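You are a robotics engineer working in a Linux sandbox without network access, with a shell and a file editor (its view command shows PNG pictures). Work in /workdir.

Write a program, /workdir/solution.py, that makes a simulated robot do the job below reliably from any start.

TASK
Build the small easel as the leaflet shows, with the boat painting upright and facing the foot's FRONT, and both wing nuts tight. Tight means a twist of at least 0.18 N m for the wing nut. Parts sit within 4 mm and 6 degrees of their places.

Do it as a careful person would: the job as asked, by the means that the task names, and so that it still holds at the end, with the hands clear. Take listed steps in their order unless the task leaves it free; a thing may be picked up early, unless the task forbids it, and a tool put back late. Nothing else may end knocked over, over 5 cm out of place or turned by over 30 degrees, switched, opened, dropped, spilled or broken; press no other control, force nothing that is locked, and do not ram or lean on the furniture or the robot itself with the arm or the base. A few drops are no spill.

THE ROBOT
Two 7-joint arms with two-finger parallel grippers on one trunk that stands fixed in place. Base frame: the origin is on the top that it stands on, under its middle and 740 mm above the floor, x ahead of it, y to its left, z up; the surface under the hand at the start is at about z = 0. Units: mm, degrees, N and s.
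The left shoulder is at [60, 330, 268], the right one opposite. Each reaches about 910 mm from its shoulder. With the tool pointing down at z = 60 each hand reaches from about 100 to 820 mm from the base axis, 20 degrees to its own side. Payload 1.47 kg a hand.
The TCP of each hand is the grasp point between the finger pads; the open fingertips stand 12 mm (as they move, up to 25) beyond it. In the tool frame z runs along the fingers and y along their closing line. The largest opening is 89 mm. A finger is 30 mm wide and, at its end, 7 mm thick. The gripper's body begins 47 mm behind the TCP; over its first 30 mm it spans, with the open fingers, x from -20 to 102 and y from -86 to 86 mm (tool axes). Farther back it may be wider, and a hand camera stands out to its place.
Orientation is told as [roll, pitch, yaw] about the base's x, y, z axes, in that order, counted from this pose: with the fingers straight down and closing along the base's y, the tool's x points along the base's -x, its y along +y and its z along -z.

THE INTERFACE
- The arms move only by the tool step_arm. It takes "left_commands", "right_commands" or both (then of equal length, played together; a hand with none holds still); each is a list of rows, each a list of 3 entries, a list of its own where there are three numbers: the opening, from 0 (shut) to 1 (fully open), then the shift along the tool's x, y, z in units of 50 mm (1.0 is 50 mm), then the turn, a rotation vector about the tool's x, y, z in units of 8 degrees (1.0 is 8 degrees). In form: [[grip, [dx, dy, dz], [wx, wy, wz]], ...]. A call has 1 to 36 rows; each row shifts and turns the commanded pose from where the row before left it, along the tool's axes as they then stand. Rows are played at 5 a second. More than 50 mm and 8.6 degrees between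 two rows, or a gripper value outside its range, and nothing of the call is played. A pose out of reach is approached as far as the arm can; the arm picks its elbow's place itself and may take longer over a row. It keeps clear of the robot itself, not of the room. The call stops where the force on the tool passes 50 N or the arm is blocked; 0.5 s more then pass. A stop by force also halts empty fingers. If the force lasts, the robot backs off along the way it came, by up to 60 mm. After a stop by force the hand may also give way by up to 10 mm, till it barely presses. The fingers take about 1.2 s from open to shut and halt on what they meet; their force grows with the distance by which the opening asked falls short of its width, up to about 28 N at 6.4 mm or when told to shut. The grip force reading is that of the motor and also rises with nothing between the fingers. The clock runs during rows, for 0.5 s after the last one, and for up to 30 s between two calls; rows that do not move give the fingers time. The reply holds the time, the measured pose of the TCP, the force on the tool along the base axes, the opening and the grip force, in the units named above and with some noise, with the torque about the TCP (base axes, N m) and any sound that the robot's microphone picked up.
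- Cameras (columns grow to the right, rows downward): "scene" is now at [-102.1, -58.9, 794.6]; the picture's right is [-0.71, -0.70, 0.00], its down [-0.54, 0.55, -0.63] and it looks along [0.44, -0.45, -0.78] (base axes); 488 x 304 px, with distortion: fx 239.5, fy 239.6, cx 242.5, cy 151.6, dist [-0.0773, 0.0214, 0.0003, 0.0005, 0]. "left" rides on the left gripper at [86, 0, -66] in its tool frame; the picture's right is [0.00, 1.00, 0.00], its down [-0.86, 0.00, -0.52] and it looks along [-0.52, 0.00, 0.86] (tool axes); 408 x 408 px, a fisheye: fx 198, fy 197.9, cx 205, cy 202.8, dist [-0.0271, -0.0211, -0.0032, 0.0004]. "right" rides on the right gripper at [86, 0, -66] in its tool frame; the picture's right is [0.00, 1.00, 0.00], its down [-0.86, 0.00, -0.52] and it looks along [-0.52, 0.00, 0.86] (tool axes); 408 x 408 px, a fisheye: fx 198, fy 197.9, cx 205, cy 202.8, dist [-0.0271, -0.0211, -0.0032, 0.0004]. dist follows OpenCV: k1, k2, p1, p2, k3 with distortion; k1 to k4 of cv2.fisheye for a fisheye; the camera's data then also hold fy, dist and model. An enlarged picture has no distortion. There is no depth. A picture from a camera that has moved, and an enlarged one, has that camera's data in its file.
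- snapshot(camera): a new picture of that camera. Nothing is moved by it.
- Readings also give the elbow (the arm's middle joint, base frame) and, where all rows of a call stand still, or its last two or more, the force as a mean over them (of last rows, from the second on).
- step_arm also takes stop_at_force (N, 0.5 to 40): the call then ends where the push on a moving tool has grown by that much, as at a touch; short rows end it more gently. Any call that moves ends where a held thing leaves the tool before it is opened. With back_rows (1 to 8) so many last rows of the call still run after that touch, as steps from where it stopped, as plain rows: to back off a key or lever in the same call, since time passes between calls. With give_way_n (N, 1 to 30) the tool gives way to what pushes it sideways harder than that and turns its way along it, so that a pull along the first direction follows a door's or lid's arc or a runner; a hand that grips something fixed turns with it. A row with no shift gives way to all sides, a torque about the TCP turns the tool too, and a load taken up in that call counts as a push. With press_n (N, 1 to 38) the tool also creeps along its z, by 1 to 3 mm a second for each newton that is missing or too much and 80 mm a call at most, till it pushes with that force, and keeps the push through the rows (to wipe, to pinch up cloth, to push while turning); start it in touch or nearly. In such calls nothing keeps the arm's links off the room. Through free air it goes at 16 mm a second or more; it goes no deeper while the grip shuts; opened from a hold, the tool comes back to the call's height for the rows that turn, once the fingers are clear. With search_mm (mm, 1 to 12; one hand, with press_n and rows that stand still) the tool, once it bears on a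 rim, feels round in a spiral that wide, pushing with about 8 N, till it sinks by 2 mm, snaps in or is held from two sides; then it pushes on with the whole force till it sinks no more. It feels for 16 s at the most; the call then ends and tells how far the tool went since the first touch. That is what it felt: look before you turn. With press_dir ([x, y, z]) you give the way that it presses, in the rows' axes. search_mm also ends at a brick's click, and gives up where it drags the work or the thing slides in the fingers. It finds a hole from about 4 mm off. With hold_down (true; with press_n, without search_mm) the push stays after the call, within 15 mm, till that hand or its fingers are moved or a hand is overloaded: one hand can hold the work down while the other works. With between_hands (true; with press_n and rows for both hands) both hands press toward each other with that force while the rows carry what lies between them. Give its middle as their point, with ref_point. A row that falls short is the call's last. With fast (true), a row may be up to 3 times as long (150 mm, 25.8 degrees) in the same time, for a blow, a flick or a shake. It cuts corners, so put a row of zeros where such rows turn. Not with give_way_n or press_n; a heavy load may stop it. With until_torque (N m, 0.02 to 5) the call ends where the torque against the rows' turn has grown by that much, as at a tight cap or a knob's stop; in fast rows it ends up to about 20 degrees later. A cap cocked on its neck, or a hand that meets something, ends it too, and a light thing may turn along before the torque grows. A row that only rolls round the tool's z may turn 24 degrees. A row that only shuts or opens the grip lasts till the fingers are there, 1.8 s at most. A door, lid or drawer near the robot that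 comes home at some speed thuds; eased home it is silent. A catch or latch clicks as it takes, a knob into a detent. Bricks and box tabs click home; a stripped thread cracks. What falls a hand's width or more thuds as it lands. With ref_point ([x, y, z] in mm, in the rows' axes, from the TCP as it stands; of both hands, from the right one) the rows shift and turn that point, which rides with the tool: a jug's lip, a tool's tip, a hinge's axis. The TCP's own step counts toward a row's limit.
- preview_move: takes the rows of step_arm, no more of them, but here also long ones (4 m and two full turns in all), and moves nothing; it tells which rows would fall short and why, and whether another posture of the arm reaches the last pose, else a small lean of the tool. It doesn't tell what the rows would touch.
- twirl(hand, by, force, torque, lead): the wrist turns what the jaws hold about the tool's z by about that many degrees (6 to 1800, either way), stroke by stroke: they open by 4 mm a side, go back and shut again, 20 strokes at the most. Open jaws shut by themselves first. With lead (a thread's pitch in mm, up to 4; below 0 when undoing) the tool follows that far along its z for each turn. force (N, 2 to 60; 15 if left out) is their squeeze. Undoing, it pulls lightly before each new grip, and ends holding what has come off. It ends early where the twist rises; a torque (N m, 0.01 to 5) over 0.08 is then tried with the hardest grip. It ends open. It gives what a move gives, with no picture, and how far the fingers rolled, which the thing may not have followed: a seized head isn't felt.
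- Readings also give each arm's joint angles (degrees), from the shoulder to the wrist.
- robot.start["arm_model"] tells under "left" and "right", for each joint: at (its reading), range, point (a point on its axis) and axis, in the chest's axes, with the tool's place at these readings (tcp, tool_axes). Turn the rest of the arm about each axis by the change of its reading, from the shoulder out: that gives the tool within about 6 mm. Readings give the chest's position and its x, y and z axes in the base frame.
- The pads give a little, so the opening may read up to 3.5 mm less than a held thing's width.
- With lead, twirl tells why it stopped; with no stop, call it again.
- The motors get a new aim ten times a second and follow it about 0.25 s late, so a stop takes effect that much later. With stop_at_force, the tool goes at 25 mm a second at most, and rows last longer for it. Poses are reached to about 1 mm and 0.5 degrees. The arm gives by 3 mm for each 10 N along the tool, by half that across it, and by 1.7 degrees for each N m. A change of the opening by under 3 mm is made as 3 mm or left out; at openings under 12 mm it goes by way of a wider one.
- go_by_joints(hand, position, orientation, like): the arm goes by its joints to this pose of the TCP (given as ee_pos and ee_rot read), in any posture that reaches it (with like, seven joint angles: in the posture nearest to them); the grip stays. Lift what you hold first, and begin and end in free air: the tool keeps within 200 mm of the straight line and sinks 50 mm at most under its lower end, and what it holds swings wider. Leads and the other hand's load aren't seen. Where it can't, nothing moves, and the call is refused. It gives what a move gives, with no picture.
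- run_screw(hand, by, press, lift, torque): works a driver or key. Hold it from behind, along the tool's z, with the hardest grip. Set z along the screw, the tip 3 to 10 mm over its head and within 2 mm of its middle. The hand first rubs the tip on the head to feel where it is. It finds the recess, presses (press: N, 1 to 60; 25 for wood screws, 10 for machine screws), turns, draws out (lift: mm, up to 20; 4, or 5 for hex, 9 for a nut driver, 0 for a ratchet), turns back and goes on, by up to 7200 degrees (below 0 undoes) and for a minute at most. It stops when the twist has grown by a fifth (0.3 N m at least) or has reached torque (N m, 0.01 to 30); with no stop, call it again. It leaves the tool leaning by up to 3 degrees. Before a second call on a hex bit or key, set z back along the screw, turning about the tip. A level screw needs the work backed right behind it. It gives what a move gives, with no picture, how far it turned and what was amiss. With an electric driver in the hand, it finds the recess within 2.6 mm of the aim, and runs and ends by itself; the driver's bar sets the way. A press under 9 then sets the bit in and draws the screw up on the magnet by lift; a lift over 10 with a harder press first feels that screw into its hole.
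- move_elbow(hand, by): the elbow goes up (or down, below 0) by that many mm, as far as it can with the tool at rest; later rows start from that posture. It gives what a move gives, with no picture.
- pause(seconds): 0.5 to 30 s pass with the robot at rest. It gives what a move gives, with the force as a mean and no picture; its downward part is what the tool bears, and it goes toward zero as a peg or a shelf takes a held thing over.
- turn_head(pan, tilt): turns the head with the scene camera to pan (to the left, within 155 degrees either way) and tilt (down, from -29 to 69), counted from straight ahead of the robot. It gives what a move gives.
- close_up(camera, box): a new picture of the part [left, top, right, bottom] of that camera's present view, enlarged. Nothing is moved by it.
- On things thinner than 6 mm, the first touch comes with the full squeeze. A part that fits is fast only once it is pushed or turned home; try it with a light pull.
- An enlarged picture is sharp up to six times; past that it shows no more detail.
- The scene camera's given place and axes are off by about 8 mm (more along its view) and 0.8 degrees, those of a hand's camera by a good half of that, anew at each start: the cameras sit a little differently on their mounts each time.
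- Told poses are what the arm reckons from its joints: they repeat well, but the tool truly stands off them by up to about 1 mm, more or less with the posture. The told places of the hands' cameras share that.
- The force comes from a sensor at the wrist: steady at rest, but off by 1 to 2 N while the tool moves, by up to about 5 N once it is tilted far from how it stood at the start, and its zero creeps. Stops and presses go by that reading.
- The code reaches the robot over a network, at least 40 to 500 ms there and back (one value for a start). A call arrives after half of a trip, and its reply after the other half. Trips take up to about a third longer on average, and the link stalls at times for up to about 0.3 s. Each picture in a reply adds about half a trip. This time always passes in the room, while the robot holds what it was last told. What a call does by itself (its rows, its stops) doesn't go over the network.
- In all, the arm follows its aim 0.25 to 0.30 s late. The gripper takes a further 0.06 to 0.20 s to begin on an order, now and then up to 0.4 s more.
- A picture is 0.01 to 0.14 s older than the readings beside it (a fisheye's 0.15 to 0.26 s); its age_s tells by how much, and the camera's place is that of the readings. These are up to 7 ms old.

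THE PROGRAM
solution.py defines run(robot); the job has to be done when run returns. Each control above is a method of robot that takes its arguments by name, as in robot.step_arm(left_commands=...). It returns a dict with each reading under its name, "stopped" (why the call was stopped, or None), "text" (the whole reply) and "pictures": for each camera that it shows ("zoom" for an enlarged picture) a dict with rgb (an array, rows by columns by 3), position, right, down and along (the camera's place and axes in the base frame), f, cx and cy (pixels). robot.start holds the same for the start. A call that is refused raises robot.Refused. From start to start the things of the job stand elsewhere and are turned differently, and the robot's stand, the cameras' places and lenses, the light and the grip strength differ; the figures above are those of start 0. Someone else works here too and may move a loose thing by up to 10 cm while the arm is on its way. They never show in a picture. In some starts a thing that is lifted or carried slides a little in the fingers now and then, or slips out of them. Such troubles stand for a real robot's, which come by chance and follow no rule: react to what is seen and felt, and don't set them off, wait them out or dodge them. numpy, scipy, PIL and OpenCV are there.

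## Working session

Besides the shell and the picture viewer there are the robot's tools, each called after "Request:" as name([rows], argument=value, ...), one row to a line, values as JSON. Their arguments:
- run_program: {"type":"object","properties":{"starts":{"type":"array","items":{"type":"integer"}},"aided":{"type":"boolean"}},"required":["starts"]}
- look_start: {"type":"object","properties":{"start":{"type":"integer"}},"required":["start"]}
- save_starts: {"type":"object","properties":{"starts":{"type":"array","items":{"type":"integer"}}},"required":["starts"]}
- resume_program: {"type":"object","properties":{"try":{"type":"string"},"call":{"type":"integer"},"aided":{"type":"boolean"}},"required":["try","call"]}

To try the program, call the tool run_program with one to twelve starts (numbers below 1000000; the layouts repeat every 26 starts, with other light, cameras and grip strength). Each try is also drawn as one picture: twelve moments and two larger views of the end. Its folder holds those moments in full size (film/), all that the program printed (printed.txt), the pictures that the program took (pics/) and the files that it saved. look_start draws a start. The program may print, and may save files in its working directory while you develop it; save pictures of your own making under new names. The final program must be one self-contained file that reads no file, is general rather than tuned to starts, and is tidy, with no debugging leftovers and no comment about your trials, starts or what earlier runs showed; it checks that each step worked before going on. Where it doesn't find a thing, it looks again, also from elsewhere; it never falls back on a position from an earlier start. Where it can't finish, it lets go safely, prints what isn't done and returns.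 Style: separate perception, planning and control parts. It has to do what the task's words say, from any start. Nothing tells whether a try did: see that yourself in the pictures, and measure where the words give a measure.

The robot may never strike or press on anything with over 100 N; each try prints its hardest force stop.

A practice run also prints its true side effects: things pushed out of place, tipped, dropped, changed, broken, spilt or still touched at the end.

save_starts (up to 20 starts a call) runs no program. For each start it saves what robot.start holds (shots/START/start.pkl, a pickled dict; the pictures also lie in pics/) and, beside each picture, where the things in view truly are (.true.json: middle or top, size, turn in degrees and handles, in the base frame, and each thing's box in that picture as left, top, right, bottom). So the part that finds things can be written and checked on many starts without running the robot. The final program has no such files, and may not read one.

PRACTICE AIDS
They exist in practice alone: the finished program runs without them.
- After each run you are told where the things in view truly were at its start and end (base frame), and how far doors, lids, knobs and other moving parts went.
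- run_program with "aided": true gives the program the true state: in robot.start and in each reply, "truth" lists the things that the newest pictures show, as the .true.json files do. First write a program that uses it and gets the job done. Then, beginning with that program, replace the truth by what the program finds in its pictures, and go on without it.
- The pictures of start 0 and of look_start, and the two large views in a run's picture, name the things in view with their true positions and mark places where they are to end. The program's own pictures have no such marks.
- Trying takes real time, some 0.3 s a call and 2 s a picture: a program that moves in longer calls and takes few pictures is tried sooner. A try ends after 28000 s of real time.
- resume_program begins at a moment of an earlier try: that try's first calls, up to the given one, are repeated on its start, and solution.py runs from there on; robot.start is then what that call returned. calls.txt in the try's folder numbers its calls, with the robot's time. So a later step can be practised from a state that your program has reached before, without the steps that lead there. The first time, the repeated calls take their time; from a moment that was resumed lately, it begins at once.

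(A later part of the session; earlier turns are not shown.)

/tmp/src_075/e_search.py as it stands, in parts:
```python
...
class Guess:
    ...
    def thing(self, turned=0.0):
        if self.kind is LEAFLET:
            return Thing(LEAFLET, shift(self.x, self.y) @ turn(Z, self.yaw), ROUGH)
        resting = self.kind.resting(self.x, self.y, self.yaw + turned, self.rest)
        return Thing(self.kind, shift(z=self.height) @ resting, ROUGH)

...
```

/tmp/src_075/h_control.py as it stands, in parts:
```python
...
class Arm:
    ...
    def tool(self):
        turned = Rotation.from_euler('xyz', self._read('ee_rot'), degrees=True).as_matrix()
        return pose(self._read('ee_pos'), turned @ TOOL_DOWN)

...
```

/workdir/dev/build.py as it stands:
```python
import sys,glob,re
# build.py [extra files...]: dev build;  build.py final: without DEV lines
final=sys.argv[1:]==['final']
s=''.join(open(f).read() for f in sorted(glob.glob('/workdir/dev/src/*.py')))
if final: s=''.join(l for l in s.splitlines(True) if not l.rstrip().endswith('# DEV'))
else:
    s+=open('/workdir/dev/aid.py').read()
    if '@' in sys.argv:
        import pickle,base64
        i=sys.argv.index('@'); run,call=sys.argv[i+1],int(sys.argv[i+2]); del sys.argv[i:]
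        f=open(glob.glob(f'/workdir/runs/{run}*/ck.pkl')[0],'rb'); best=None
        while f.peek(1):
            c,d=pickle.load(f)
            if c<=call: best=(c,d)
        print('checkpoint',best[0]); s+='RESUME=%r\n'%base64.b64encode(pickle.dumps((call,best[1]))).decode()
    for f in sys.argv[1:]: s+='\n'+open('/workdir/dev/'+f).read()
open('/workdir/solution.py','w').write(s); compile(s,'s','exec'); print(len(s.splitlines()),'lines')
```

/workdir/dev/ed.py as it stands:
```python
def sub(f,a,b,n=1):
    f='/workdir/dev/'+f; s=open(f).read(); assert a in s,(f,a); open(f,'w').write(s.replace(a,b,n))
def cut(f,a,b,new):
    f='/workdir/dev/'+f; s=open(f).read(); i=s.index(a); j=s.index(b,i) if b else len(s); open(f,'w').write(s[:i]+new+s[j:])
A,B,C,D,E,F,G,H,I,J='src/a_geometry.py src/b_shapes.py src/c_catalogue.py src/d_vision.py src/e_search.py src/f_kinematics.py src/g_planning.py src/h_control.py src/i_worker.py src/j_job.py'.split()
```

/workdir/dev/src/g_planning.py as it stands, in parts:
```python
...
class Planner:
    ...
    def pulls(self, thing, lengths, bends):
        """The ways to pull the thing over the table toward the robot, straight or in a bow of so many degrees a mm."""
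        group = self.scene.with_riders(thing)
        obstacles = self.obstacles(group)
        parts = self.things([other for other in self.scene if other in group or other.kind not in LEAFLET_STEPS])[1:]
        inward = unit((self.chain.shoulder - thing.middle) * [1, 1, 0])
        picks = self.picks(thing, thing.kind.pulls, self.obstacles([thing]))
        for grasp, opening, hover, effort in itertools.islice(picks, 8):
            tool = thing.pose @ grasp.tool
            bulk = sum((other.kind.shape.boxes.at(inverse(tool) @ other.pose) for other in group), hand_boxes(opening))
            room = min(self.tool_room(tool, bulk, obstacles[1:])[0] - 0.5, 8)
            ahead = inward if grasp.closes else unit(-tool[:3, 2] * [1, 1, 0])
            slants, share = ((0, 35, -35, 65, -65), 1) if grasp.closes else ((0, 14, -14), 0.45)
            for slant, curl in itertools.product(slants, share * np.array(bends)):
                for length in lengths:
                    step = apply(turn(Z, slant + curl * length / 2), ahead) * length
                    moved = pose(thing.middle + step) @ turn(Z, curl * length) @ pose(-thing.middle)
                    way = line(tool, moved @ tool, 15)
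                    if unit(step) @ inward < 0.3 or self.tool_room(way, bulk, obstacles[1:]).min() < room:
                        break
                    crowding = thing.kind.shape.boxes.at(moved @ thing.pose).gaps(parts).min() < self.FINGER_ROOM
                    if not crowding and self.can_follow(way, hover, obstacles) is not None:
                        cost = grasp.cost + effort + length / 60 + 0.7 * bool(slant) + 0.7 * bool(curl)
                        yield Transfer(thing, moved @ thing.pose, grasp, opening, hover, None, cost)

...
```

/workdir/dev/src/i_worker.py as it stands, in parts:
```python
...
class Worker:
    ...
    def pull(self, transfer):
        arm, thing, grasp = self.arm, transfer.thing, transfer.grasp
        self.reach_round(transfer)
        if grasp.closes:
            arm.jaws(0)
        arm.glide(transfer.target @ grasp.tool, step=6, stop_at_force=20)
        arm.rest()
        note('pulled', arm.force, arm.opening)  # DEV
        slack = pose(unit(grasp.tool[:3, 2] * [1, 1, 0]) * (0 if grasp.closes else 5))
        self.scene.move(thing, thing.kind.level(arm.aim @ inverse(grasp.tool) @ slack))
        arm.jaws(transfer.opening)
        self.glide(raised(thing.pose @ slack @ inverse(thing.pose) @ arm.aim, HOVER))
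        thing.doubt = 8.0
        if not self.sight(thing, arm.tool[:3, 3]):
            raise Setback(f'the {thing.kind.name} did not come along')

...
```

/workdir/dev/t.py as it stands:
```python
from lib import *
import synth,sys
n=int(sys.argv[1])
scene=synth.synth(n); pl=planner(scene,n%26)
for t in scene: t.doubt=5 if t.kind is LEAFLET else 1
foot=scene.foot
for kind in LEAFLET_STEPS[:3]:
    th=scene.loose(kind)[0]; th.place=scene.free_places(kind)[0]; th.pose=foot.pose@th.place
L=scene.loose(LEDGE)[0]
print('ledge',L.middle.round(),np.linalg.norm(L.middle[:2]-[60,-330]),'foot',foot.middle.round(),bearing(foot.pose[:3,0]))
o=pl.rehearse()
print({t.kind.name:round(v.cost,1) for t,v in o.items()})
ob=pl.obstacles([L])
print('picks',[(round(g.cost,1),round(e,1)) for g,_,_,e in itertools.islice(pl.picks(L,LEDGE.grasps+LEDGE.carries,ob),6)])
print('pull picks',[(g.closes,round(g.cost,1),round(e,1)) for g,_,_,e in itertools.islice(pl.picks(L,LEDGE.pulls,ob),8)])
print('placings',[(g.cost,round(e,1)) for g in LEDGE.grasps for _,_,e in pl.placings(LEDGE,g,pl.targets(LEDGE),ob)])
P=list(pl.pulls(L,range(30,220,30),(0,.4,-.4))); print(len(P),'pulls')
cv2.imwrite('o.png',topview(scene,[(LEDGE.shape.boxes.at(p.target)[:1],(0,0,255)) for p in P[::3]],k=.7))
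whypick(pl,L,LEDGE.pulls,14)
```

View /workdir/dev/o.png

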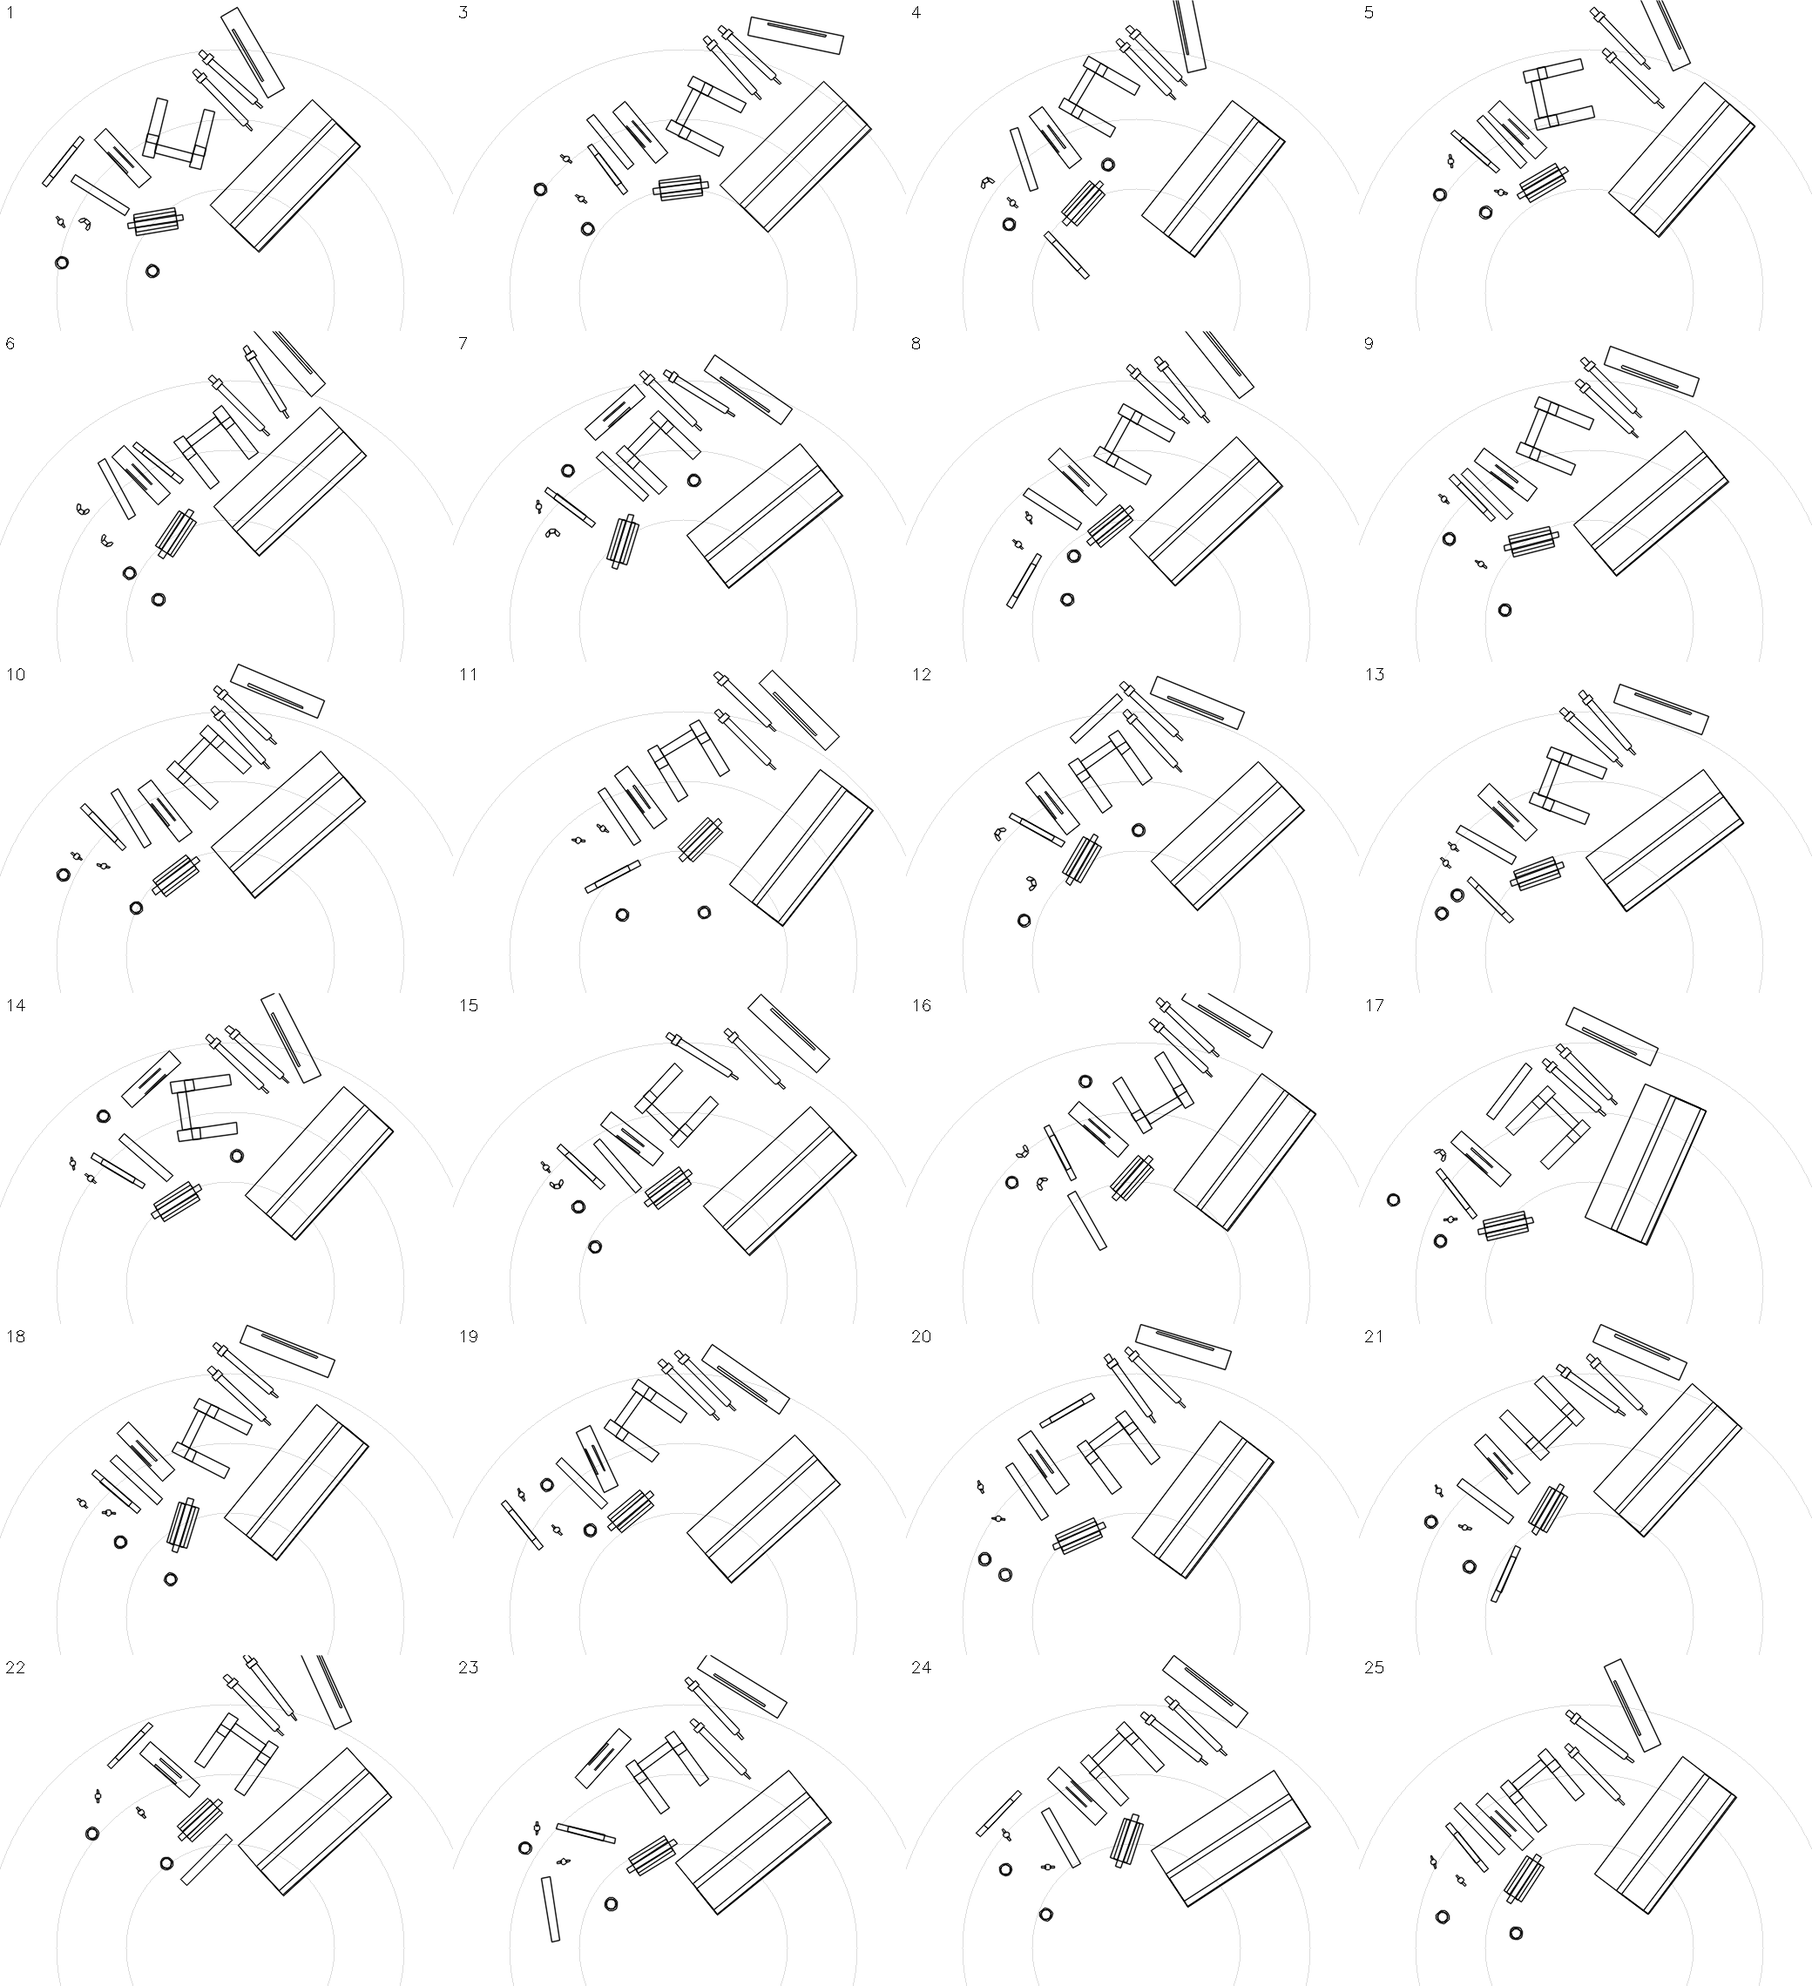

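```bash
cd /workdir/dev; cp -r src /tmp/src_076a; cat t1.py | head -40; python - <<'E'
from ed import *
sub(G,"""            slants, share = ((0, 35, -35, 65, -65), 1) if grasp.closes else ((0, 14, -14), 0.45)
            for slant, curl in itertools.product(slants, share * np.array(bends)):
""","""            if grasp.closes:
                slants, curls = (0, 35, -35, 65, -65), bends
            else:
                # What is raked off its middle swings round by itself.
                swing = np.cross(tool[:3, 3] - thing.middle, ahead)[2] / 110
                slants, curls = (0, 14, -14), swing + 0.45 * np.array(bends)
            for slant, curl in itertools.product(slants, curls):
""")
E
python build.py; for n in 106 115 119; do python t.py $n 2>&1 | head -6 | tail -1; cp o.png o$n.png; done; python - <<'E'
import cv2,numpy as np
cv2.imwrite('o.png',np.hstack([cv2.resize(cv2.imread(f'o{n}.png'),None,fx=.75,fy=.75,interpolation=cv2.INTER_AREA) for n in (106,115,119)]))
E
cat tplan.syn2
```

```text
from lib import *
import glob,re,os
for d in sorted(glob.glob('/workdir/runs/*')):
    name=os.path.basename(d)
    if int(name[:3]) not in (64,65,67,74,75): continue
    L=open(d+'/log.txt').read().splitlines()
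    for i,l in enumerate(L):
        m=re.match(r'\[(\d+)\] pulled',l)
        if not m or 'ledge' not in L[i+1]: continue
        c=int(m.group(1)); a=ck(name,c)[0].of_kind(LEDGE)[0]
        n=int(re.search(r'#(\d+)',L[i+1]).group(1)); D=dump(name,n); T=D['views'][0].blockers[0][1]
        rel=inverse(a.pose)@D['guess']; hook=(inverse(D['guess'])@T)
        nxt=[x for x in L[i+1:] if re.match(r'\[\d+\] sight#\d+ ledge sup (0.[6-9]|1)',x)][0]
        real=inverse(D['guess'])@dump(name,int(re.search(r'#(\d+)',nxt).group(1)))['fit']
        print(name,l[l.index('pulled'):],'plan',pose_twist(rel)[[0,1,5]].round(),'hook',hook[:3,3].round()[:2],'lean %.0f'%np.degrees(np.arccos(-hook[2,2])),'off',pose_twist(real)[[0,1,5]].round(1),'' if nxt is L[i+1] else 'LOST')
2945 lines
3 pulls
25 pulls
14 pulls
121  [ledg:4/6.7] back:0/0.2 upri:0/0.4 upri:0/0.4 ledg:0/1.0 pain:1/2.0 canv:0/0.1 head:0/1.1 wing:0/0.5 wing:0/0.8 dipp:1/1.4 dipp:1/2.2 40s out [-63, -61, -47] [-63, -61, -47]
123  back:0/0.2 upri:0/0.4 upri:0/0.7 ledg:0/2.4 pain:1/1.6 canv:0/0.1 head:0/0.1 wing:0/0.3 wing:0/0.8 dipp:1/1.3 dipp:1/1.8 35s out [-27, -23, -8] [-27, -23, -8]
122  back:1/1.2 upri:1/3.3 upri:1/7.6 [ledg90:8.5] ledg:0/1.0 pain:1/1.4 canv:0/0.5 head:0/0.1 wing:0/0.4 wing:0/0.9 dipp:1/1.5 dipp:1/1.6 111s out [-57, -41, -26] [-57, -41, -26]
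124  [upri:0/0.6] [rake60:8.5] [ledg:2/2.3] back:0/1.2 upri:0/0.6 upri:1/1.8 ledg:0/1.1 pain:1/2.0 canv:0/1.5 head:0/0.2 wing:0/0.5 wing:0/0.9 dipp:1/1.3 dipp:1/1.4 110s out [-69, -65, 3] [-69, -65, -40]
125  [ledg:2/2.3] [canv:0/0.1] back:0/0.2 upri:0/2.6 upri:1/3.9 ledg:0/1.2 pain:1/2.3 canv:0/0.2 head:0/0.2 wing:0/0.6 wing:0/1.0 dipp:1/1.3 dipp:1/1.3 75s out [-27, -13, -6] [-31, -27, -9]
```

View /workdir/dev/o.png

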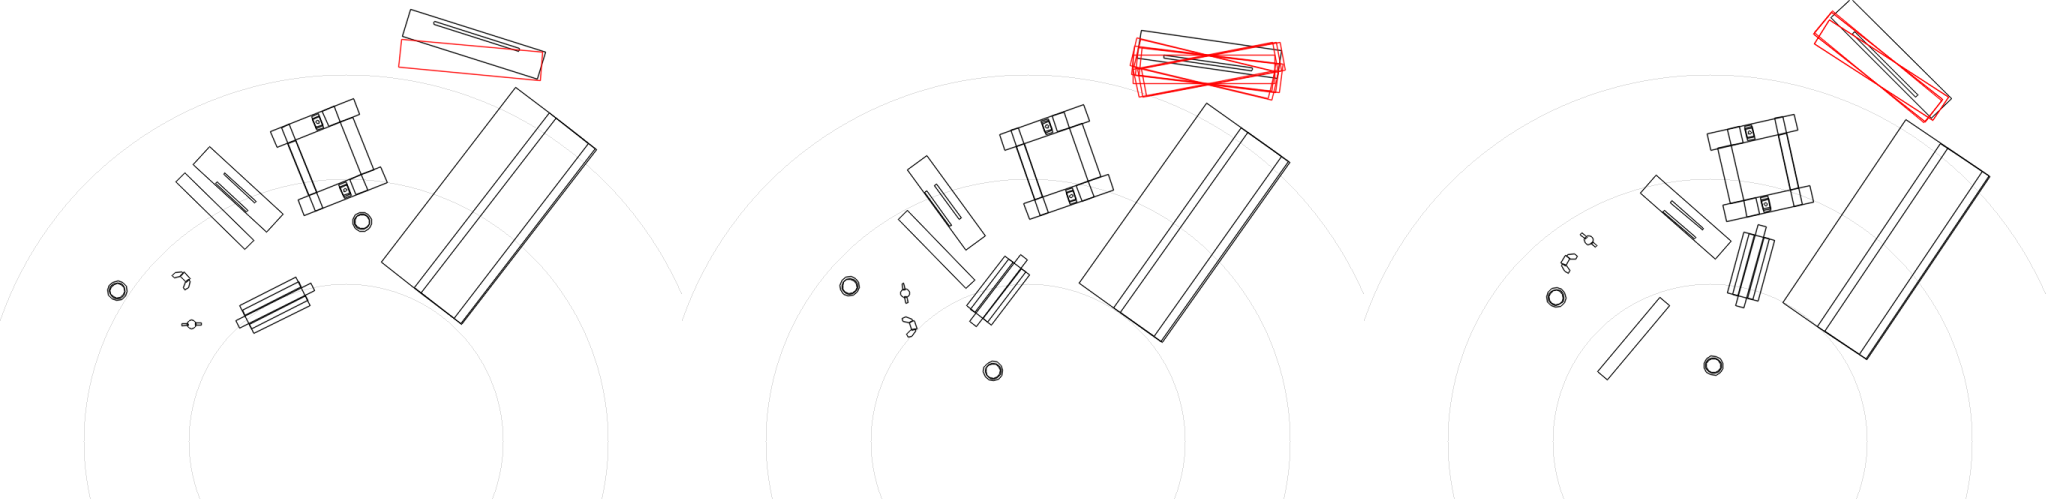

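```bash
cd /workdir/dev; cat src/a_geometry.py src/h_control.py src/i_worker2.py
```

```text
"""Build the small easel from its loose parts, in the order of its leaflet.

Perception  The right hand's camera looks over the table. The things are found on a map made of its
            pictures, and their poses come from fitting their edges in enlarged pictures.
Planning    Grasps, postures and free ways are chosen among boxes that stand for the things and the
            robot. The steps are rehearsed in thought, so that what lies awkwardly is moved first.
Control     The right arm takes each part, looks at its seat, lowers it by touch and checks it. The left
            arm stays parked unless a part has to be rolled over. After a setback the hands are freed,
            the table is looked over again, and the work goes on from what is seen.
"""

import contextlib
import functools
import itertools
import warnings
from dataclasses import dataclass, field, replace

import cv2
import numpy as np
from scipy.optimize import least_squares, linprog
from scipy.sparse.csgraph import dijkstra
from scipy.spatial import ConvexHull
from scipy.spatial.transform import Rotation

warnings.filterwarnings('ignore', 'Gimbal lock')    # any of the angles that give the same orientation will do

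# ======================================================================================
# Geometry. Poses are 4 x 4 matrices; lengths are in mm and angles in degrees.
# ======================================================================================

X, Y, Z = np.eye(3)
TOOL_DOWN = np.diag([-1.0, 1.0, -1.0])


def unit(v):
    v = np.asarray(v, float)
    return v / (np.linalg.norm(v, axis=-1, keepdims=True) + 1e-12)


def pose(place=(0, 0, 0), axes=None):
    T = np.eye(4)
    T[:3, 3] = place
    if axes is not None:
        T[:3, :3] = axes
    return T


def shift(x=0.0, y=0.0, z=0.0):
    return pose((x, y, z))


def turn(axis, degrees=1.0):
    return pose(axes=Rotation.from_rotvec(np.asarray(axis, float) * degrees, degrees=True).as_matrix())


def inverse(T):
    return pose(-T[:3, :3].T @ T[:3, 3], T[:3, :3].T)


def apply(T, points):
    return np.asarray(points, float) @ T[:3, :3].T + T[:3, 3]


def rotation_vector(T):
    return Rotation.from_matrix(T[:3, :3]).as_rotvec(degrees=True)


def twist_pose(twist):
    """The pose for a small motion given as three shifts and a rotation vector."""
    return pose(twist[:3], turn(twist[3:])[:3, :3])


def pose_twist(T):
    return np.r_[T[:3, 3], rotation_vector(T)]


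def apart(A, B):
    """The distance and the angle between two poses."""
    return np.linalg.norm(A[:3, 3] - B[:3, 3]), np.linalg.norm(rotation_vector(inverse(A) @ B))


def between(A, B, share):
    place = A[:3, 3] + share * (B[:3, 3] - A[:3, 3])
    return pose(place, (A @ turn(rotation_vector(inverse(A) @ B), share))[:3, :3])


def bearing(v):
    return np.degrees(np.arctan2(v[1], v[0]))


def box(x0, x1, y0, y1, z0, z1):
    return np.array([sorted((x0, x1)), sorted((y0, y1)), sorted((z0, z1))], float)


def box_corners(b):
    return np.array(list(itertools.product(*b)))


def both_sides(*boxes):
    """The boxes and their mirror images about x = 0."""
    return list(boxes) + [box(*-b[0], *b[1], *b[2]) for b in boxes]


def ring(radius, z, x=0.0, y=0.0, count=16):
    a = np.arange(count) * 2 * np.pi / count
    return np.c_[x + radius * np.cos(a), y + radius * np.sin(a), np.full(count, z)]


# ======================================================================================
# Control, part 1: one arm, its jaws and its camera
# ======================================================================================

class Setback(Exception):
    """A move or a step did not go as it should."""


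class Arm:
    ROWS_A_CALL = 36

    def __init__(self, robot, hand):
        self.robot, self.hand = robot, hand
        self.readings = robot.start
        self.chain = Chain(robot.start, hand)
        self.lens = View(robot.start['pictures'][hand])
        self.gains = white_balance(self.lens.rgb)
        self.mount = np.eye(4)
        self.grip = 1.0
        self.at_rest = True
        self.aim = self.tool

    def _read(self, name):
        return np.array(self.readings[f'{self.hand}_{name}'], float)

    @property
    def tool(self):
        turned = Rotation.from_euler('xyz', self._read('ee_rot'), degrees=True).as_matrix()
        return pose(self._read('ee_pos'), turned @ TOOL_DOWN)

    @property
    def posture(self):
        return self._read('joint angles')

    @property
    def roll(self):
        return self.chain.roll(self.posture)

    @property
    def opening(self):
        return float(self._read('gripper_width'))

    @property
    def force(self):
        return self._read('contact_force')

    @property
    def torque(self):
        return self._read('ft_torque')

    def _move(self, control, **arguments):
        """Returns why the move was stopped, or None."""
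        self.readings = control(**arguments)
        self.at_rest = False
        return self.readings['stopped']

    def rest(self):
        if not self.at_rest:
            self.readings = self.robot.pause(seconds=0.5)
            self.at_rest = True

    def row(self, motion=np.eye(4)):
        return [self.grip, (motion[:3, 3] / 50).tolist(), (rotation_vector(motion) / 8).tolist()]

    def play(self, rows, **options):
        for first in range(0, len(rows), self.ROWS_A_CALL):
            commands = {f'{self.hand}_commands': rows[first:first + self.ROWS_A_CALL]}
            stopped = self._move(self.robot.step_arm, **commands, **options)
            if stopped:
                return stopped
        return None

    def follow(self, poses, **options):
        """Lead the tool through the poses, from the pose last aimed at, which is finer than the arm's steps."""
        poses = [self.aim] + list(poses)
        stopped = self.play([self.row(inverse(a) @ b) for a, b in zip(poses, poses[1:])], **options)
        self.aim = poses[-1]
        if stopped:
            way = np.vstack([line(a, b, 0.2) for a, b in zip(poses, poses[1:])])
            misses = np.linalg.norm((way - self.tool)[:, :3] * [30, 30, 30, 1], axis=(1, 2))
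            self.aim = way[misses.argmin()] if misses.min() < 1.5 else self.tool
        return stopped

    def glide(self, goal, step=20.0, **options):
        """Move the tool in a straight line, `step` mm a row at most."""
        distance, angle = apart(self.aim, goal)
        count = int(max(distance / step, angle / 6)) + 1
        return self.follow([between(self.aim, goal, (k + 1) / count) for k in range(count)], **options)

    def hold_at(self, goal):
        """Bring the tool to rest at a nearby pose in free air, as closely as the arm can."""
        for _ in range(3):
            if self.glide(goal, step=10):
                raise Setback('the hand met something')
            self.rest()
            distance, angle = apart(self.tool, goal)
            if distance < 1.0 and angle < 0.6:
                return
            print('resync', round(distance, 2), round(angle, 2))  # DEV
            self.aim = self.tool
        if distance > 2.5 or angle > 1.5:
            raise Setback('the arm falls short of its aim')

    def swing(self, posture):
        """Go by the joints, in pieces short enough for the way to be the planned one."""
        start = self.posture
        pieces = int(np.max(np.abs(posture - start) / [35, 30, 35, 35, 60, 50, 100])) + 1
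        for first, last in itertools.pairwise(np.linspace(start, posture, pieces + 1)):
            tools = self.chain.forward(np.linspace(first, last, int(np.abs(last - first).max() / 2.5) + 2))[0]
            angles = Rotation.from_matrix(tools[-1, :3, :3] @ TOOL_DOWN).as_euler('xyz', degrees=True)
            before, self.aim = self.aim, tools[-1]
            try:
                stopped = self._move(self.robot.go_by_joints, hand=self.hand, position=tools[-1, :3, 3].tolist(),
                                     orientation=angles.tolist(), like=last.tolist())
            except self.robot.Refused:
                print('REFUSED', first.round(), last.round())  # DEV
                self.aim = before
                stopped = self.follow(tools[1:])
            if stopped:
                self.aim = self.tool
                raise Setback(f'the arm was stopped on its way: {stopped}')

    def jaws(self, opening):
        self.grip = float(np.clip(opening / WIDEST, 0, 1))
        self.play([self.row()])

    def _view(self, picture):
        balanced = np.uint8(np.clip(picture['rgb'] * self.gains + 0.5, 0, 255))
        return View(dict(picture, rgb=balanced), self.mount, [(hand_shape(round(self.opening)), self.tool)])

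    def snapshot(self):
        self.rest()
        return self._view(self.robot.snapshot(camera=self.hand)['pictures'][self.hand])

    def close_up(self, points, margin=8):
        """An enlarged picture of the part of the view where the points lie."""
        self.rest()
        pixels = self.lens.pixels(apply(inverse(self.tool @ CAMERA @ self.mount), points))
        pixels = np.clip(pixels, 30, self.lens.size - 30)
        half = np.clip(np.ptp(pixels, axis=0).max() / 2 + margin, 30, 140)
        middle = np.clip((pixels.min(0) + pixels.max(0)) / 2, half + 8, self.lens.size - half - 8)
        frame = np.r_[middle - half, middle + half].round().astype(int).tolist()
        return self._view(self.robot.close_up(camera=self.hand, box=frame)['pictures']['zoom'])


# ======================================================================================
# Control, part 3: looking round for the things
# ======================================================================================

class Scout(Worker):
    """Finds out where everything is, at the start and again after a setback."""

    TALLEST, TALLEST_LOOSE = 275, 135
    AREA = box(-30, 1050, -1150, 450, 0, 0)
    ROUNDS = [(450, 500, -12, (-30, 0, 35, 65)), (210, 480, 10, (80, 35, -10)), (620, 450, 0, (-42, -17, 8, 33, 58))]
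    SEARCHES = [((LEAFLET,), 0.2), (WOODEN, 0.35), ((HOLDER,), 0.12), ((PAINTING,), 0), ((NUT,), 0.2), ((CUP,), 0.2)]

    def __init__(self, robot):
        super().__init__(robot)
        self.calibrated = False
        self.asides = itertools.cycle((0, 9, -6))
        self.overviews = []
        self.portraits = {}
        self.columns = self.planner.trunk[:3]

    def survey(self):
        """Look over the table from above, round by round, till nothing is missing; each time from elsewhere."""
        if not self.overviews and self.arm.glide(raised(self.arm.tool, 40), stop_at_force=15):
            raise Setback('the hand met something on its way up')
        self.planner.expect_unknown(0 if self.calibrated else self.TALLEST)
        self.overviews = []
        self.arm.jaws(WIDEST)
        aside = next(self.asides)
        for number, (reach, distance, slant, bearings) in enumerate(self.ROUNDS):
            for way in np.add(bearings, aside):
                target = (self.arm.chain.shoulder + apply(turn(Z, way), reach * X)) * [1, 1, 0]
                if self.visit(target, distance, [slant], bearings=way + np.array([180, 160, 200])):
                    self.overviews += self.pictures()
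            if not number:
                self.forget_what_moved()
                self.planner.expect_unknown(self.TALLEST_LOOSE if self.calibrated else self.TALLEST)
            for kinds, least in self.SEARCHES:
                self.search(kinds, least, list(self.scene) if self.calibrated else [])
            if not self.scene.missing():
                break
        if {LEAFLET, FOOT, HOLDER, PAINTING} - set(self.scene.steps_left()[:1]) & set(self.scene.missing()):
            lacking = ', '.join(kind.name for kind in self.scene.missing())
            if not self.scene.of_kind(PAINTING):
                self.scene[:] = [thing for thing in self.scene if thing.kind is not HOLDER]
            raise Setback(f'not in sight: {lacking}')
        self.planner.expect_unknown(0)
        if not self.calibrated:
            self.calibrate()
        self.refine()
        self.planner.extend_ground()

    def portray(self, things):
        """A wide and a close picture from high above the first of the things."""
        if not self.visit(things[0].middle * [1, 1, 0], 460, (-20, 0, 15, -35)):
            return []
        views = self.pictures(np.vstack([thing.corners for thing in things]))
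        self.overviews.append(views[0])
        return views

    def look_round(self, corners, distance, sides, wide=True):
        """Slanting pictures of the room between the corners, from each of the sides that the arm can get to."""
        middle, views = (corners.min(0) + corners.max(0)) / 2, []
        for side in sides:
            if self.visit(middle, distance, (50, 35), bearings=side + np.array([0, -20, 20])):
                views += self.pictures(corners, wide=wide)
        return views

    def forget_what_moved(self):
        for thing in [thing for thing in self.scene if thing.kind is not LEAFLET and thing.place is None]:
            fit = locate(thing, self.overviews, self.scene, 2.5)
            if fit.support < thing.kind.least_support or apart(fit.pose, thing.pose)[0] > 4:
                print('doubtful', thing.kind.name, round(fit.support, 2))  # DEV
                fit = locate(thing, self.portray([thing]), self.scene, 5)
                if fit.support > thing.kind.least_support:
                    self.scene.move(thing, fit.pose)
                elif thing.kind is not FOOT or not any(other.place is not None for other in self.scene):
                    self.scene.remove(thing)

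    def candidates(self, kinds, least, known):
        if kinds == [PAINTING]:
            return [Guess(PAINTING, 0, *apply(holder.pose, along * X)[:2], bearing(holder.pose[:3, 0]), 1.0, IN_HOLDER)
                    for holder in self.scene.of_kind(HOLDER) for along in (0, -20, 20)]
        screens = [(thing.kind.shape, thing.pose) for thing in self.scene
                   if thing not in known and (thing.middle[2] > 40 or thing.kind is FOOT)]
        table = TableMap(self.overviews, self.AREA, screens + [(Shape.of(self.columns), np.eye(4))], known)
        if not self.calibrated:
            guesses = [guess for kind in kinds for guess in table.guesses(kind, least)]
            return sorted(guesses, key=lambda guess: -guess.score)
        guesses = [guess for kind in kinds for guess in table.guesses(kind, least / 2, lifts=(0, 26))]
        for guess in guesses:
            guess.score *= min(1, 1 - self.planner.beyond(guess.thing().middle) / 250)
        return sorted((guess for guess in guesses if guess.score > least / 2), key=lambda guess: -guess.score)

    def search(self, kinds, least, known):
        """Look closely at the likeliest spots for what is missing of the kinds; it may lie on the known things."""
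        kinds = [kind for kind in kinds if kind in self.scene.missing()]
        guesses = self.candidates(kinds, least, known) if kinds else []
        misses = 0
        while misses < 4:
            beneath = known + self.scene.of_kind(HOLDER) * (kinds == [PAINTING])
            taken = self.columns.at(np.eye(4), 20) + self.planner.things(beneath)[1:]
            first = next((guess for guess in guesses
                          if guess.kind in self.scene.missing() and not guess.overlaps(taken)), None)
            if first is None:
                return
            near = [guess for guess in guesses if guess.kind in self.scene.missing() and guess.overlaps(first.boxes)
                    and not guess.overlaps(taken)]
            rivals = [guess for guess in near if guess.score > 0.6 * first.score][:10]
            views = self.portray([guess.thing() for guess in rivals])
            thing = self.identify(rivals, views)
            if thing:
                self.scene.append(thing)
                self.portraits[thing] = views
            else:
                guesses = [guess for guess in guesses if guess not in near]
                misses += 1

    def identify(self, rivals, views):
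        if rivals[0].kind is LEAFLET:
            found = leaflet_near(rivals[0].thing(), self.overviews)
            return None if found is None else Thing(LEAFLET, found, ROUGH)
        if self.calibrated and rivals[0].kind not in (HOLDER, PAINTING):
            guessed = rivals[0].thing()
            ways = [way for way in rivals[0].yaw + np.array([70, 290, 190, 110, 250, 10])
                    if self.planner.beyond(guessed.middle - apply(turn(Z, way), 250 * X)) < 80]
            sides = self.look_round(np.vstack([guessed.corners - 20, guessed.corners + 20]), 330, ways[:3], wide=False)
            keep('fallen', views + sides, [(KINDS.index(g.kind), g.rest, g.x, g.y, g.yaw, g.score, g.height) for g in rivals])  # DEV
            thing = recognise_fallen(rivals, views[1:] + sides, self.scene)
            note('fallen', rivals[0].kind.name, rivals[0].score, len(sides), thing and (thing.middle.round(), thing.pose[2, :3].round(2)))  # DEV
        else:
            thing = recognise(rivals, views, self.scene)
        if thing and thing.kind is PAINTING:
            for side in (0, -1, 1):
                ways = bearing(side * thing.pose[:3, 1]) + np.array([0, -30, 30, -55, 55])
                if side and self.visit(thing.middle, 430, (35, 25), bearings=ways):
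                    self.overviews += self.pictures()
                in_front = picture_faces_front(thing.pose, self.overviews, self.scene)
                if in_front is not None:
                    return replace(thing, pose=thing.pose @ turn(Z, 0 if in_front else 180))
            return None
        return thing

    def calibrate(self):
        """Find how the camera sits on its mount, by looking at the foot from all round."""
        foot = self.scene.foot
        groups = []
        for slant, distance, count in ((31, 230, 4), (0, 230, 1), (52, 260, 2)):
            for sector in np.arange(count) * 360 / count:
                if self.visit(foot.middle, distance, [slant], bearings=sector + np.linspace(0, 200 / count, 5)):
                    groups.append(self.pictures(foot.corners, wide=False))
        found = calibrate(FOOT.shape, foot.pose, groups)
        if found is None:
            raise Setback('the camera could not be checked against the foot')
        self.arm.mount, foot.pose = found
        foot.doubt = 0.5
        self.calibrated = True

    def refine(self):
        """Measure the newly found things again in their pictures, now with the camera's true place."""
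        for view in self.overviews + sum(self.portraits.values(), []):
            view.mount = self.arm.mount
        for thing in [thing for thing in self.scene if thing.doubt >= ROUGH]:
            if thing.kind is LEAFLET:
                found = leaflet_near(thing, self.overviews)
                if found is not None:
                    thing.pose, thing.doubt = found, 5.0
            else:
                rise = IN_HOLDER * (thing.kind is PAINTING) - thing.kind.lowest(thing.pose)
                thing.pose, thing.doubt = raised(thing.kind.level(thing.pose), rise), 1.5
                thing.pose = measure(thing, self.portraits[thing], self.scene, 7).pose
```

```bash
cd /workdir/dev; cat src/d_vision.py
```

```text
# ======================================================================================
# Perception, part 1: pictures, and fitting shapes to their edges
# ======================================================================================

class View:
    """A picture with its camera. `mount` is how the camera truly sits against its told pose."""

    def __init__(self, picture, mount=None, blockers=()):
        self.picture = picture
        self.rgb = picture['rgb']
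        self.told = pose(picture['position'], np.c_[picture['right'], picture['down'], picture['along']])
        self.mount = np.eye(4) if mount is None else mount
        self.blockers = list(blockers)
        self.size = np.array(self.rgb.shape[1::-1])
        self.smooth = cv2.GaussianBlur(self.rgb.astype(np.float32), (0, 0), 0.7)

    @property
    def camera(self):
        return self.told @ self.mount

    def pixels(self, local):
        """Where points, given in the camera's frame, lie in the picture."""
        p = self.picture
        x, y, z = np.moveaxis(local, -1, 0)
        if p.get('model') == 'fisheye':
            r = np.hypot(x, y) + 1e-9
            t = np.minimum(np.arctan2(r, z), 1.3)
            gain = t * np.polyval(np.r_[p['dist'][::-1], 1], t * t) / r
        else:
            gain = 1 / np.maximum(z, 1e-3)
            if 'dist' in p:
                r2 = np.minimum((x * x + y * y) * gain * gain, 2.5)
                gain = gain * (1 + p['dist'][0] * r2 + p['dist'][1] * r2 * r2)
        return np.stack([p['f'] * x * gain + p['cx'], p.get('fy', p['f']) * y * gain + p['cy']], -1)

    def project(self, points):
        return self.pixels(apply(inverse(self.camera), points))

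    def within(self, pixels, border=3):
        inside = ((pixels > border) & (pixels < self.size - 1 - border)).all(-1)
        if self.picture.get('model') == 'fisheye':
            inside &= np.linalg.norm(pixels - self.size / 2, axis=-1) < self.size[0] / 2 - 6 - border
        return inside

    def clear(self, points, things=()):
        """Which points are hidden neither by the gripper nor by the (shape, pose) pairs."""
        seen = np.ones(len(points), bool)
        for shape, T in self.blockers + list(things):
            back = inverse(T)
            seen[seen] = ~shape.hides(apply(back, points[seen]), apply(back, self.camera[:3, 3]))
        return seen

    def sample(self, pixels):
        flat = np.clip(pixels, -9, 9999).astype(np.float32).reshape(len(pixels), -1, 2)
        values = cv2.remap(self.smooth, flat[..., 0], flat[..., 1], cv2.INTER_LINEAR, borderMode=cv2.BORDER_REPLICATE)
        return values.reshape(pixels.shape[:-1] + (3,))


def tones(rgb):
    """Lightness, red against blue, and green against both, on a scale that the exposure does not change."""
    return np.log(rgb + 12) @ np.array([[1 / 3, 1, -0.5], [1 / 3, 0, 1], [1 / 3, -1, -0.5]], np.float32)


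def warmth(tone):
    """From 0 to 1, how much a colour is that of wood or brass and not that of the grey table."""
    return np.clip((tone[..., 1] - 0.17) / 0.24, 0, 1)


def white_balance(rgb):
    """The gains that take the colour cast out of a camera's pictures, from one whose lighter half is mostly grey."""
    pixels = rgb.reshape(-1, 3).astype(float)
    light = pixels[pixels.sum(1) >= np.percentile(pixels.sum(1), 60)] + 1
    return 1 / np.median(light / light.mean(1, keepdims=True), 0)


class EdgeScan:
    """The edges of a shape that a view should show, with the picture's contrast across each."""

    STEPS = 2

    def __init__(self, view, shape, T, pivot, reach, others=()):
        edges = shape.edges
        to_camera = inverse(view.camera) @ T
        eye = inverse(to_camera)[:3, 3]
        sight = unit(eye - edges[:, :3])
        first, second = np.sum(edges[:, 6:9] * sight, 1), np.sum(edges[:, 9:12] * sight, 1)
        kind = edges[:, 12]
        grazing = np.select([kind == Shape.ROUND, kind == Shape.RIDGE], [0, 0.06], 0)
        best, worst = np.maximum(first, second), np.minimum(first, second)
        outline = (best > grazing) & (worst < grazing) & np.isin(kind, (Shape.RIDGE, Shape.ROUND))
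        keep = outline | ((worst > grazing) & (kind != Shape.ROUND))
        keep &= np.abs(np.sum(edges[:, 3:6] * sight, 1)) < 0.97
        local = apply(to_camera, edges[:, :3])
        keep &= (local[:, 2] > 5) & view.within(view.pixels(local))
        keep[keep] = ~shape.hides(edges[keep, :3], eye)
        keep[keep] = view.clear(apply(T, edges[keep, :3]), others)
        self.view, self.count = view, int(keep.sum())
        if not self.count:
            return
        edges, local, self.outline = edges[keep], local[keep], outline[keep]
        self.points, self.pixels = edges[:, :3], view.pixels(local)
        slope = np.stack([view.pixels(local + 0.01 * axis) - self.pixels for axis in np.eye(3)], -1) / 0.01
        along = unit(np.einsum('nij,nj->ni', slope, edges[:, 3:6] @ to_camera[:3, :3].T))
        normals = np.c_[-along[:, 1], along[:, 0]]
        across = np.einsum('ni,nij->nj', normals, slope)
        outward = np.sum(across * ((edges[:, 6:9] + edges[:, 9:12]) @ to_camera[:3, :3].T), 1)
        flip = np.where(outward < 0, -1.0, 1.0)[:, None]
        self.normals, self.scale = normals * flip, np.linalg.norm(across, axis=1)
        across = unit(across * flip) @ (inverse(pivot) @ view.camera)[:3, :3].T
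        self.jacobian = np.c_[across, np.radians(np.cross(apply(inverse(pivot) @ T, self.points), across))]
        self._read(along, int(np.clip(np.ceil(reach * np.median(self.scale)), 3, 70)))
        self.warm = edges[:, 13] > 0
        sides = np.where(self.outline[:, None], self.inner, np.minimum(self.inner, self.outer))
        self.contrast *= np.where(self.warm[:, None], 0.15 + 0.85 * sides, 1)

    def _read(self, along, half):
        k = self.STEPS
        offsets = np.arange(-(half + 2) * k, (half + 2) * k + 1) / k
        lines = self.pixels[:, None] + offsets[:, None] * self.normals[:, None]
        colours = sum(self.view.sample(lines + side * along[:, None]) for side in (-1.5, 0, 1.5)) / 3
        profile = tones(colours)
        self.steepness = np.linalg.norm(colours[:, 3 * k:-k] - colours[:, k:-3 * k], axis=2)
        self.offsets = offsets[2 * k:-2 * k]
        self.inner, self.outer = warmth(profile[:, :-4 * k]), warmth(profile[:, 4 * k:])
        change = profile[:, 3 * k:-k] - profile[:, k:-3 * k]
        self.contrast = np.linalg.norm(change, axis=2) * self.view.within(lines[:, 2 * k:-2 * k], 1)

    def votes(self, twists, blur):
        """How well the picture bears out each small motion of the shape."""
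        merit = np.clip((self.contrast - 0.02) / 0.16, 0, 1)
        merit += 0.7 * (self.outline & self.warm)[:, None] * np.clip(self.inner - self.outer, 0, 1)
        width = max(blur * np.median(self.scale) * self.STEPS, 1)
        merit = cv2.dilate(merit.astype(np.float32), np.ones((1, int(width) | 1), np.uint8))
        merit = cv2.GaussianBlur(merit, (int(4 * width) | 1, 1), 0.7 * width)
        merit[:, [0, -1]] = 0
        moved = (twists @ (self.jacobian * self.scale[:, None] * self.STEPS).T).round().astype(int)
        columns = np.clip(moved + merit.shape[1] // 2, 0, merit.shape[1] - 1)
        return merit[np.arange(self.count), columns].sum(1)

    def nearest(self, spread):
        """For each point the likeliest edge: how many mm off it lies, and how far to trust it."""
        c = self.contrast
        peak = np.zeros_like(c, bool)
        peak[:, 1:-1] = (c[:, 1:-1] >= c[:, :-2]) & (c[:, 1:-1] > c[:, 2:])
        width = np.maximum(spread * self.scale, 1.2)[:, None]
        merit = peak * np.clip(c - 0.02, 0, 0.25) * np.exp(-0.5 * (self.offsets / width) ** 2)
        rows, best = np.arange(self.count), np.clip(merit.argmax(1), 2, c.shape[1] - 3)
        trust = np.clip((c[rows, best] - 0.025) / 0.07, 0, 1) * (merit.max(1) > 1e-4)
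        best += np.argmax([self.steepness[rows, best + d] for d in (-1, 0, 1)], 0) - 1
        before, at, after = (self.steepness[rows, best + d] for d in (-1, 0, 1))
        fine = np.clip(0.5 * (before - after) / np.minimum(before - 2 * at + after, -1e-9), -1, 1)
        return (self.offsets[best] + fine / self.STEPS) / self.scale, trust


@dataclass
class Fit:
    """A fitted pose; `support` is the share of the outline in view that the pictures bear out, `merit` how sharply."""

    pose: np.ndarray
    support: float = 0.0
    merit: float = 0.0
    points: int = 0
    information: np.ndarray = None


def fit_shape(shape, guess, views, spread, pivot=None, others=()):
    """Fit a shape's pose to the views.

    `spread` tells how far off the guess may be: three shifts and three turns in the axes of
    `pivot`, which is by default the shape's middle with the base's axes.
    """
    pivot = pose(apply(guess, shape.middle)) if pivot is None else pivot
    spread = np.asarray(spread, float)
    levers = np.linalg.norm(np.cross(apply(inverse(pivot) @ guess, shape.corners)[:, None], np.eye(3)), axis=2).max(0)
    sway = np.hypot(spread[:3].max(), 0.7 * np.max(np.radians(spread[3:]) * levers))
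    twist = np.zeros(6)
    chance = np.random.default_rng(0)

    def scans(reach):
        moved = pivot @ twist_pose(twist)
        found = [EdgeScan(view, shape, moved @ inverse(pivot) @ guess, pose(moved[:3, 3], pivot[:3, :3]), reach, others)
                 for view in views]
        return [scan for scan in found if scan.count]

    share = 1.0
    while sway * share > 0.5:
        trials = chance.normal(size=(700, 6)) * spread * share
        trials[0] = 0
        found = scans(3 * sway * share)
        if not found:
            return Fit(guess)
        votes = sum(scan.votes(trials, 0.22 * sway * share) for scan in found) / sum(scan.count for scan in found)
        twist += trials[np.argmax(votes - 0.003 * np.sum(((twist + trials) / spread) ** 2, 1))]
        share *= 0.45
    for width in (1.2, 0.8, 0.6, 0.45, 0.45):
        found = scans(2.5 * width)
        if not found:
            return Fit(guess)
        misses, trust = np.concatenate([scan.nearest(width) for scan in found], 1)
        scale, outline, jacobian = (np.concatenate([getattr(scan, name) for scan in found])
                                    for name in ('scale', 'outline', 'jacobian'))
        noise = np.hypot(0.5, 0.9 / scale)
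        weight = trust / (1 + (misses / np.maximum(width, 0.8 / scale)) ** 2) ** 2 / noise ** 2
        weight *= min(1, 100 / len(scale))
        # Blur makes a whole outline look wider or narrower, which must not be taken for distance.
        swell = 0.4 * outline / scale
        shared = weight * swell / np.sqrt(1 + weight @ swell ** 2)
        weighted = jacobian.T * weight - np.outer(jacobian.T @ shared, shared)
        information = weighted @ jacobian
        twist += np.linalg.solve(information + np.diag(spread ** -2), weighted @ misses - twist / spread ** 2)
    agrees = (np.abs(misses) < np.maximum(0.7, 1.2 / scale)) & (trust > 0.2)
    return Fit(pivot @ twist_pose(twist) @ inverse(pivot) @ guess,
               agrees[outline].sum() / max(outline.sum(), 12), np.mean(trust / (1 + (2 * misses / noise) ** 2)),
               int(agrees.sum()), information)


def evidence(shape, T, views, others):
    """For a shape in this pose, how many points of its edges show in the views, less those that should but do not."""
    total = 0.0
    for scan in (EdgeScan(view, shape, T, T, 1, others) for view in views):
        if scan.count:
            near = np.abs(scan.offsets) <= np.maximum(0.6 * scan.scale, 1)[:, None]
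            total += np.log(np.clip((scan.contrast * near).max(1) / 0.065, 1 / np.e, np.e)).sum()
    return total


def calibrate(shape, guess, groups):
    """How the hand's camera sits on its mount, from groups of views of one thing; and the thing's pose."""
    pivot = pose(apply(guess, shape.middle))
    arm_error = np.diag([0.3] * 3 + [0.1] * 3) ** 2
    state = np.zeros(12)

    def unpack(values):
        return twist_pose(values[:6]), pivot @ twist_pose(values[6:]) @ inverse(pivot) @ guess

    def misses(values):
        mount, T = unpack(values)
        parts = [values[:6] / [4, 4, 4, 0.6, 0.6, 0.6], [(T[2, 3] / 0.7)], T[2, :2] / 0.003]
        for view, fit, weight in fits:
            seen = view.camera @ inverse(view.told @ mount) @ T
            parts.append(weight @ pose_twist(inverse(pivot) @ seen @ inverse(fit.pose) @ pivot))
        return np.concatenate(parts)

    for spread in ([7, 7, 5, 0.6, 0.6, 2], [2, 2, 2, 0.5, 0.5, 0.5], [0.9, 0.9, 0.9, 0.3, 0.3, 0.3]):
        mount, T = unpack(state)
        fits = []
        for views in groups:
            for view in views:
                view.mount = mount
            fit = fit_shape(shape, T, views, spread, pivot)
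            if fit.support > 0.55:
                doubt = np.linalg.inv(fit.information + 1e-3 * np.eye(6)) + arm_error
                fits.append((views[0], fit, np.linalg.cholesky(np.linalg.inv(doubt)).T))
        state = least_squares(misses, state, loss='soft_l1').x
    print('calib', len(fits), state.round(2), np.abs(misses(state)[9:]).reshape(-1, 6).max(1).round(1), [round(f.support, 2) for _, f, _ in fits])  # DEV
    return unpack(state) if len(fits) >= 3 else None
```

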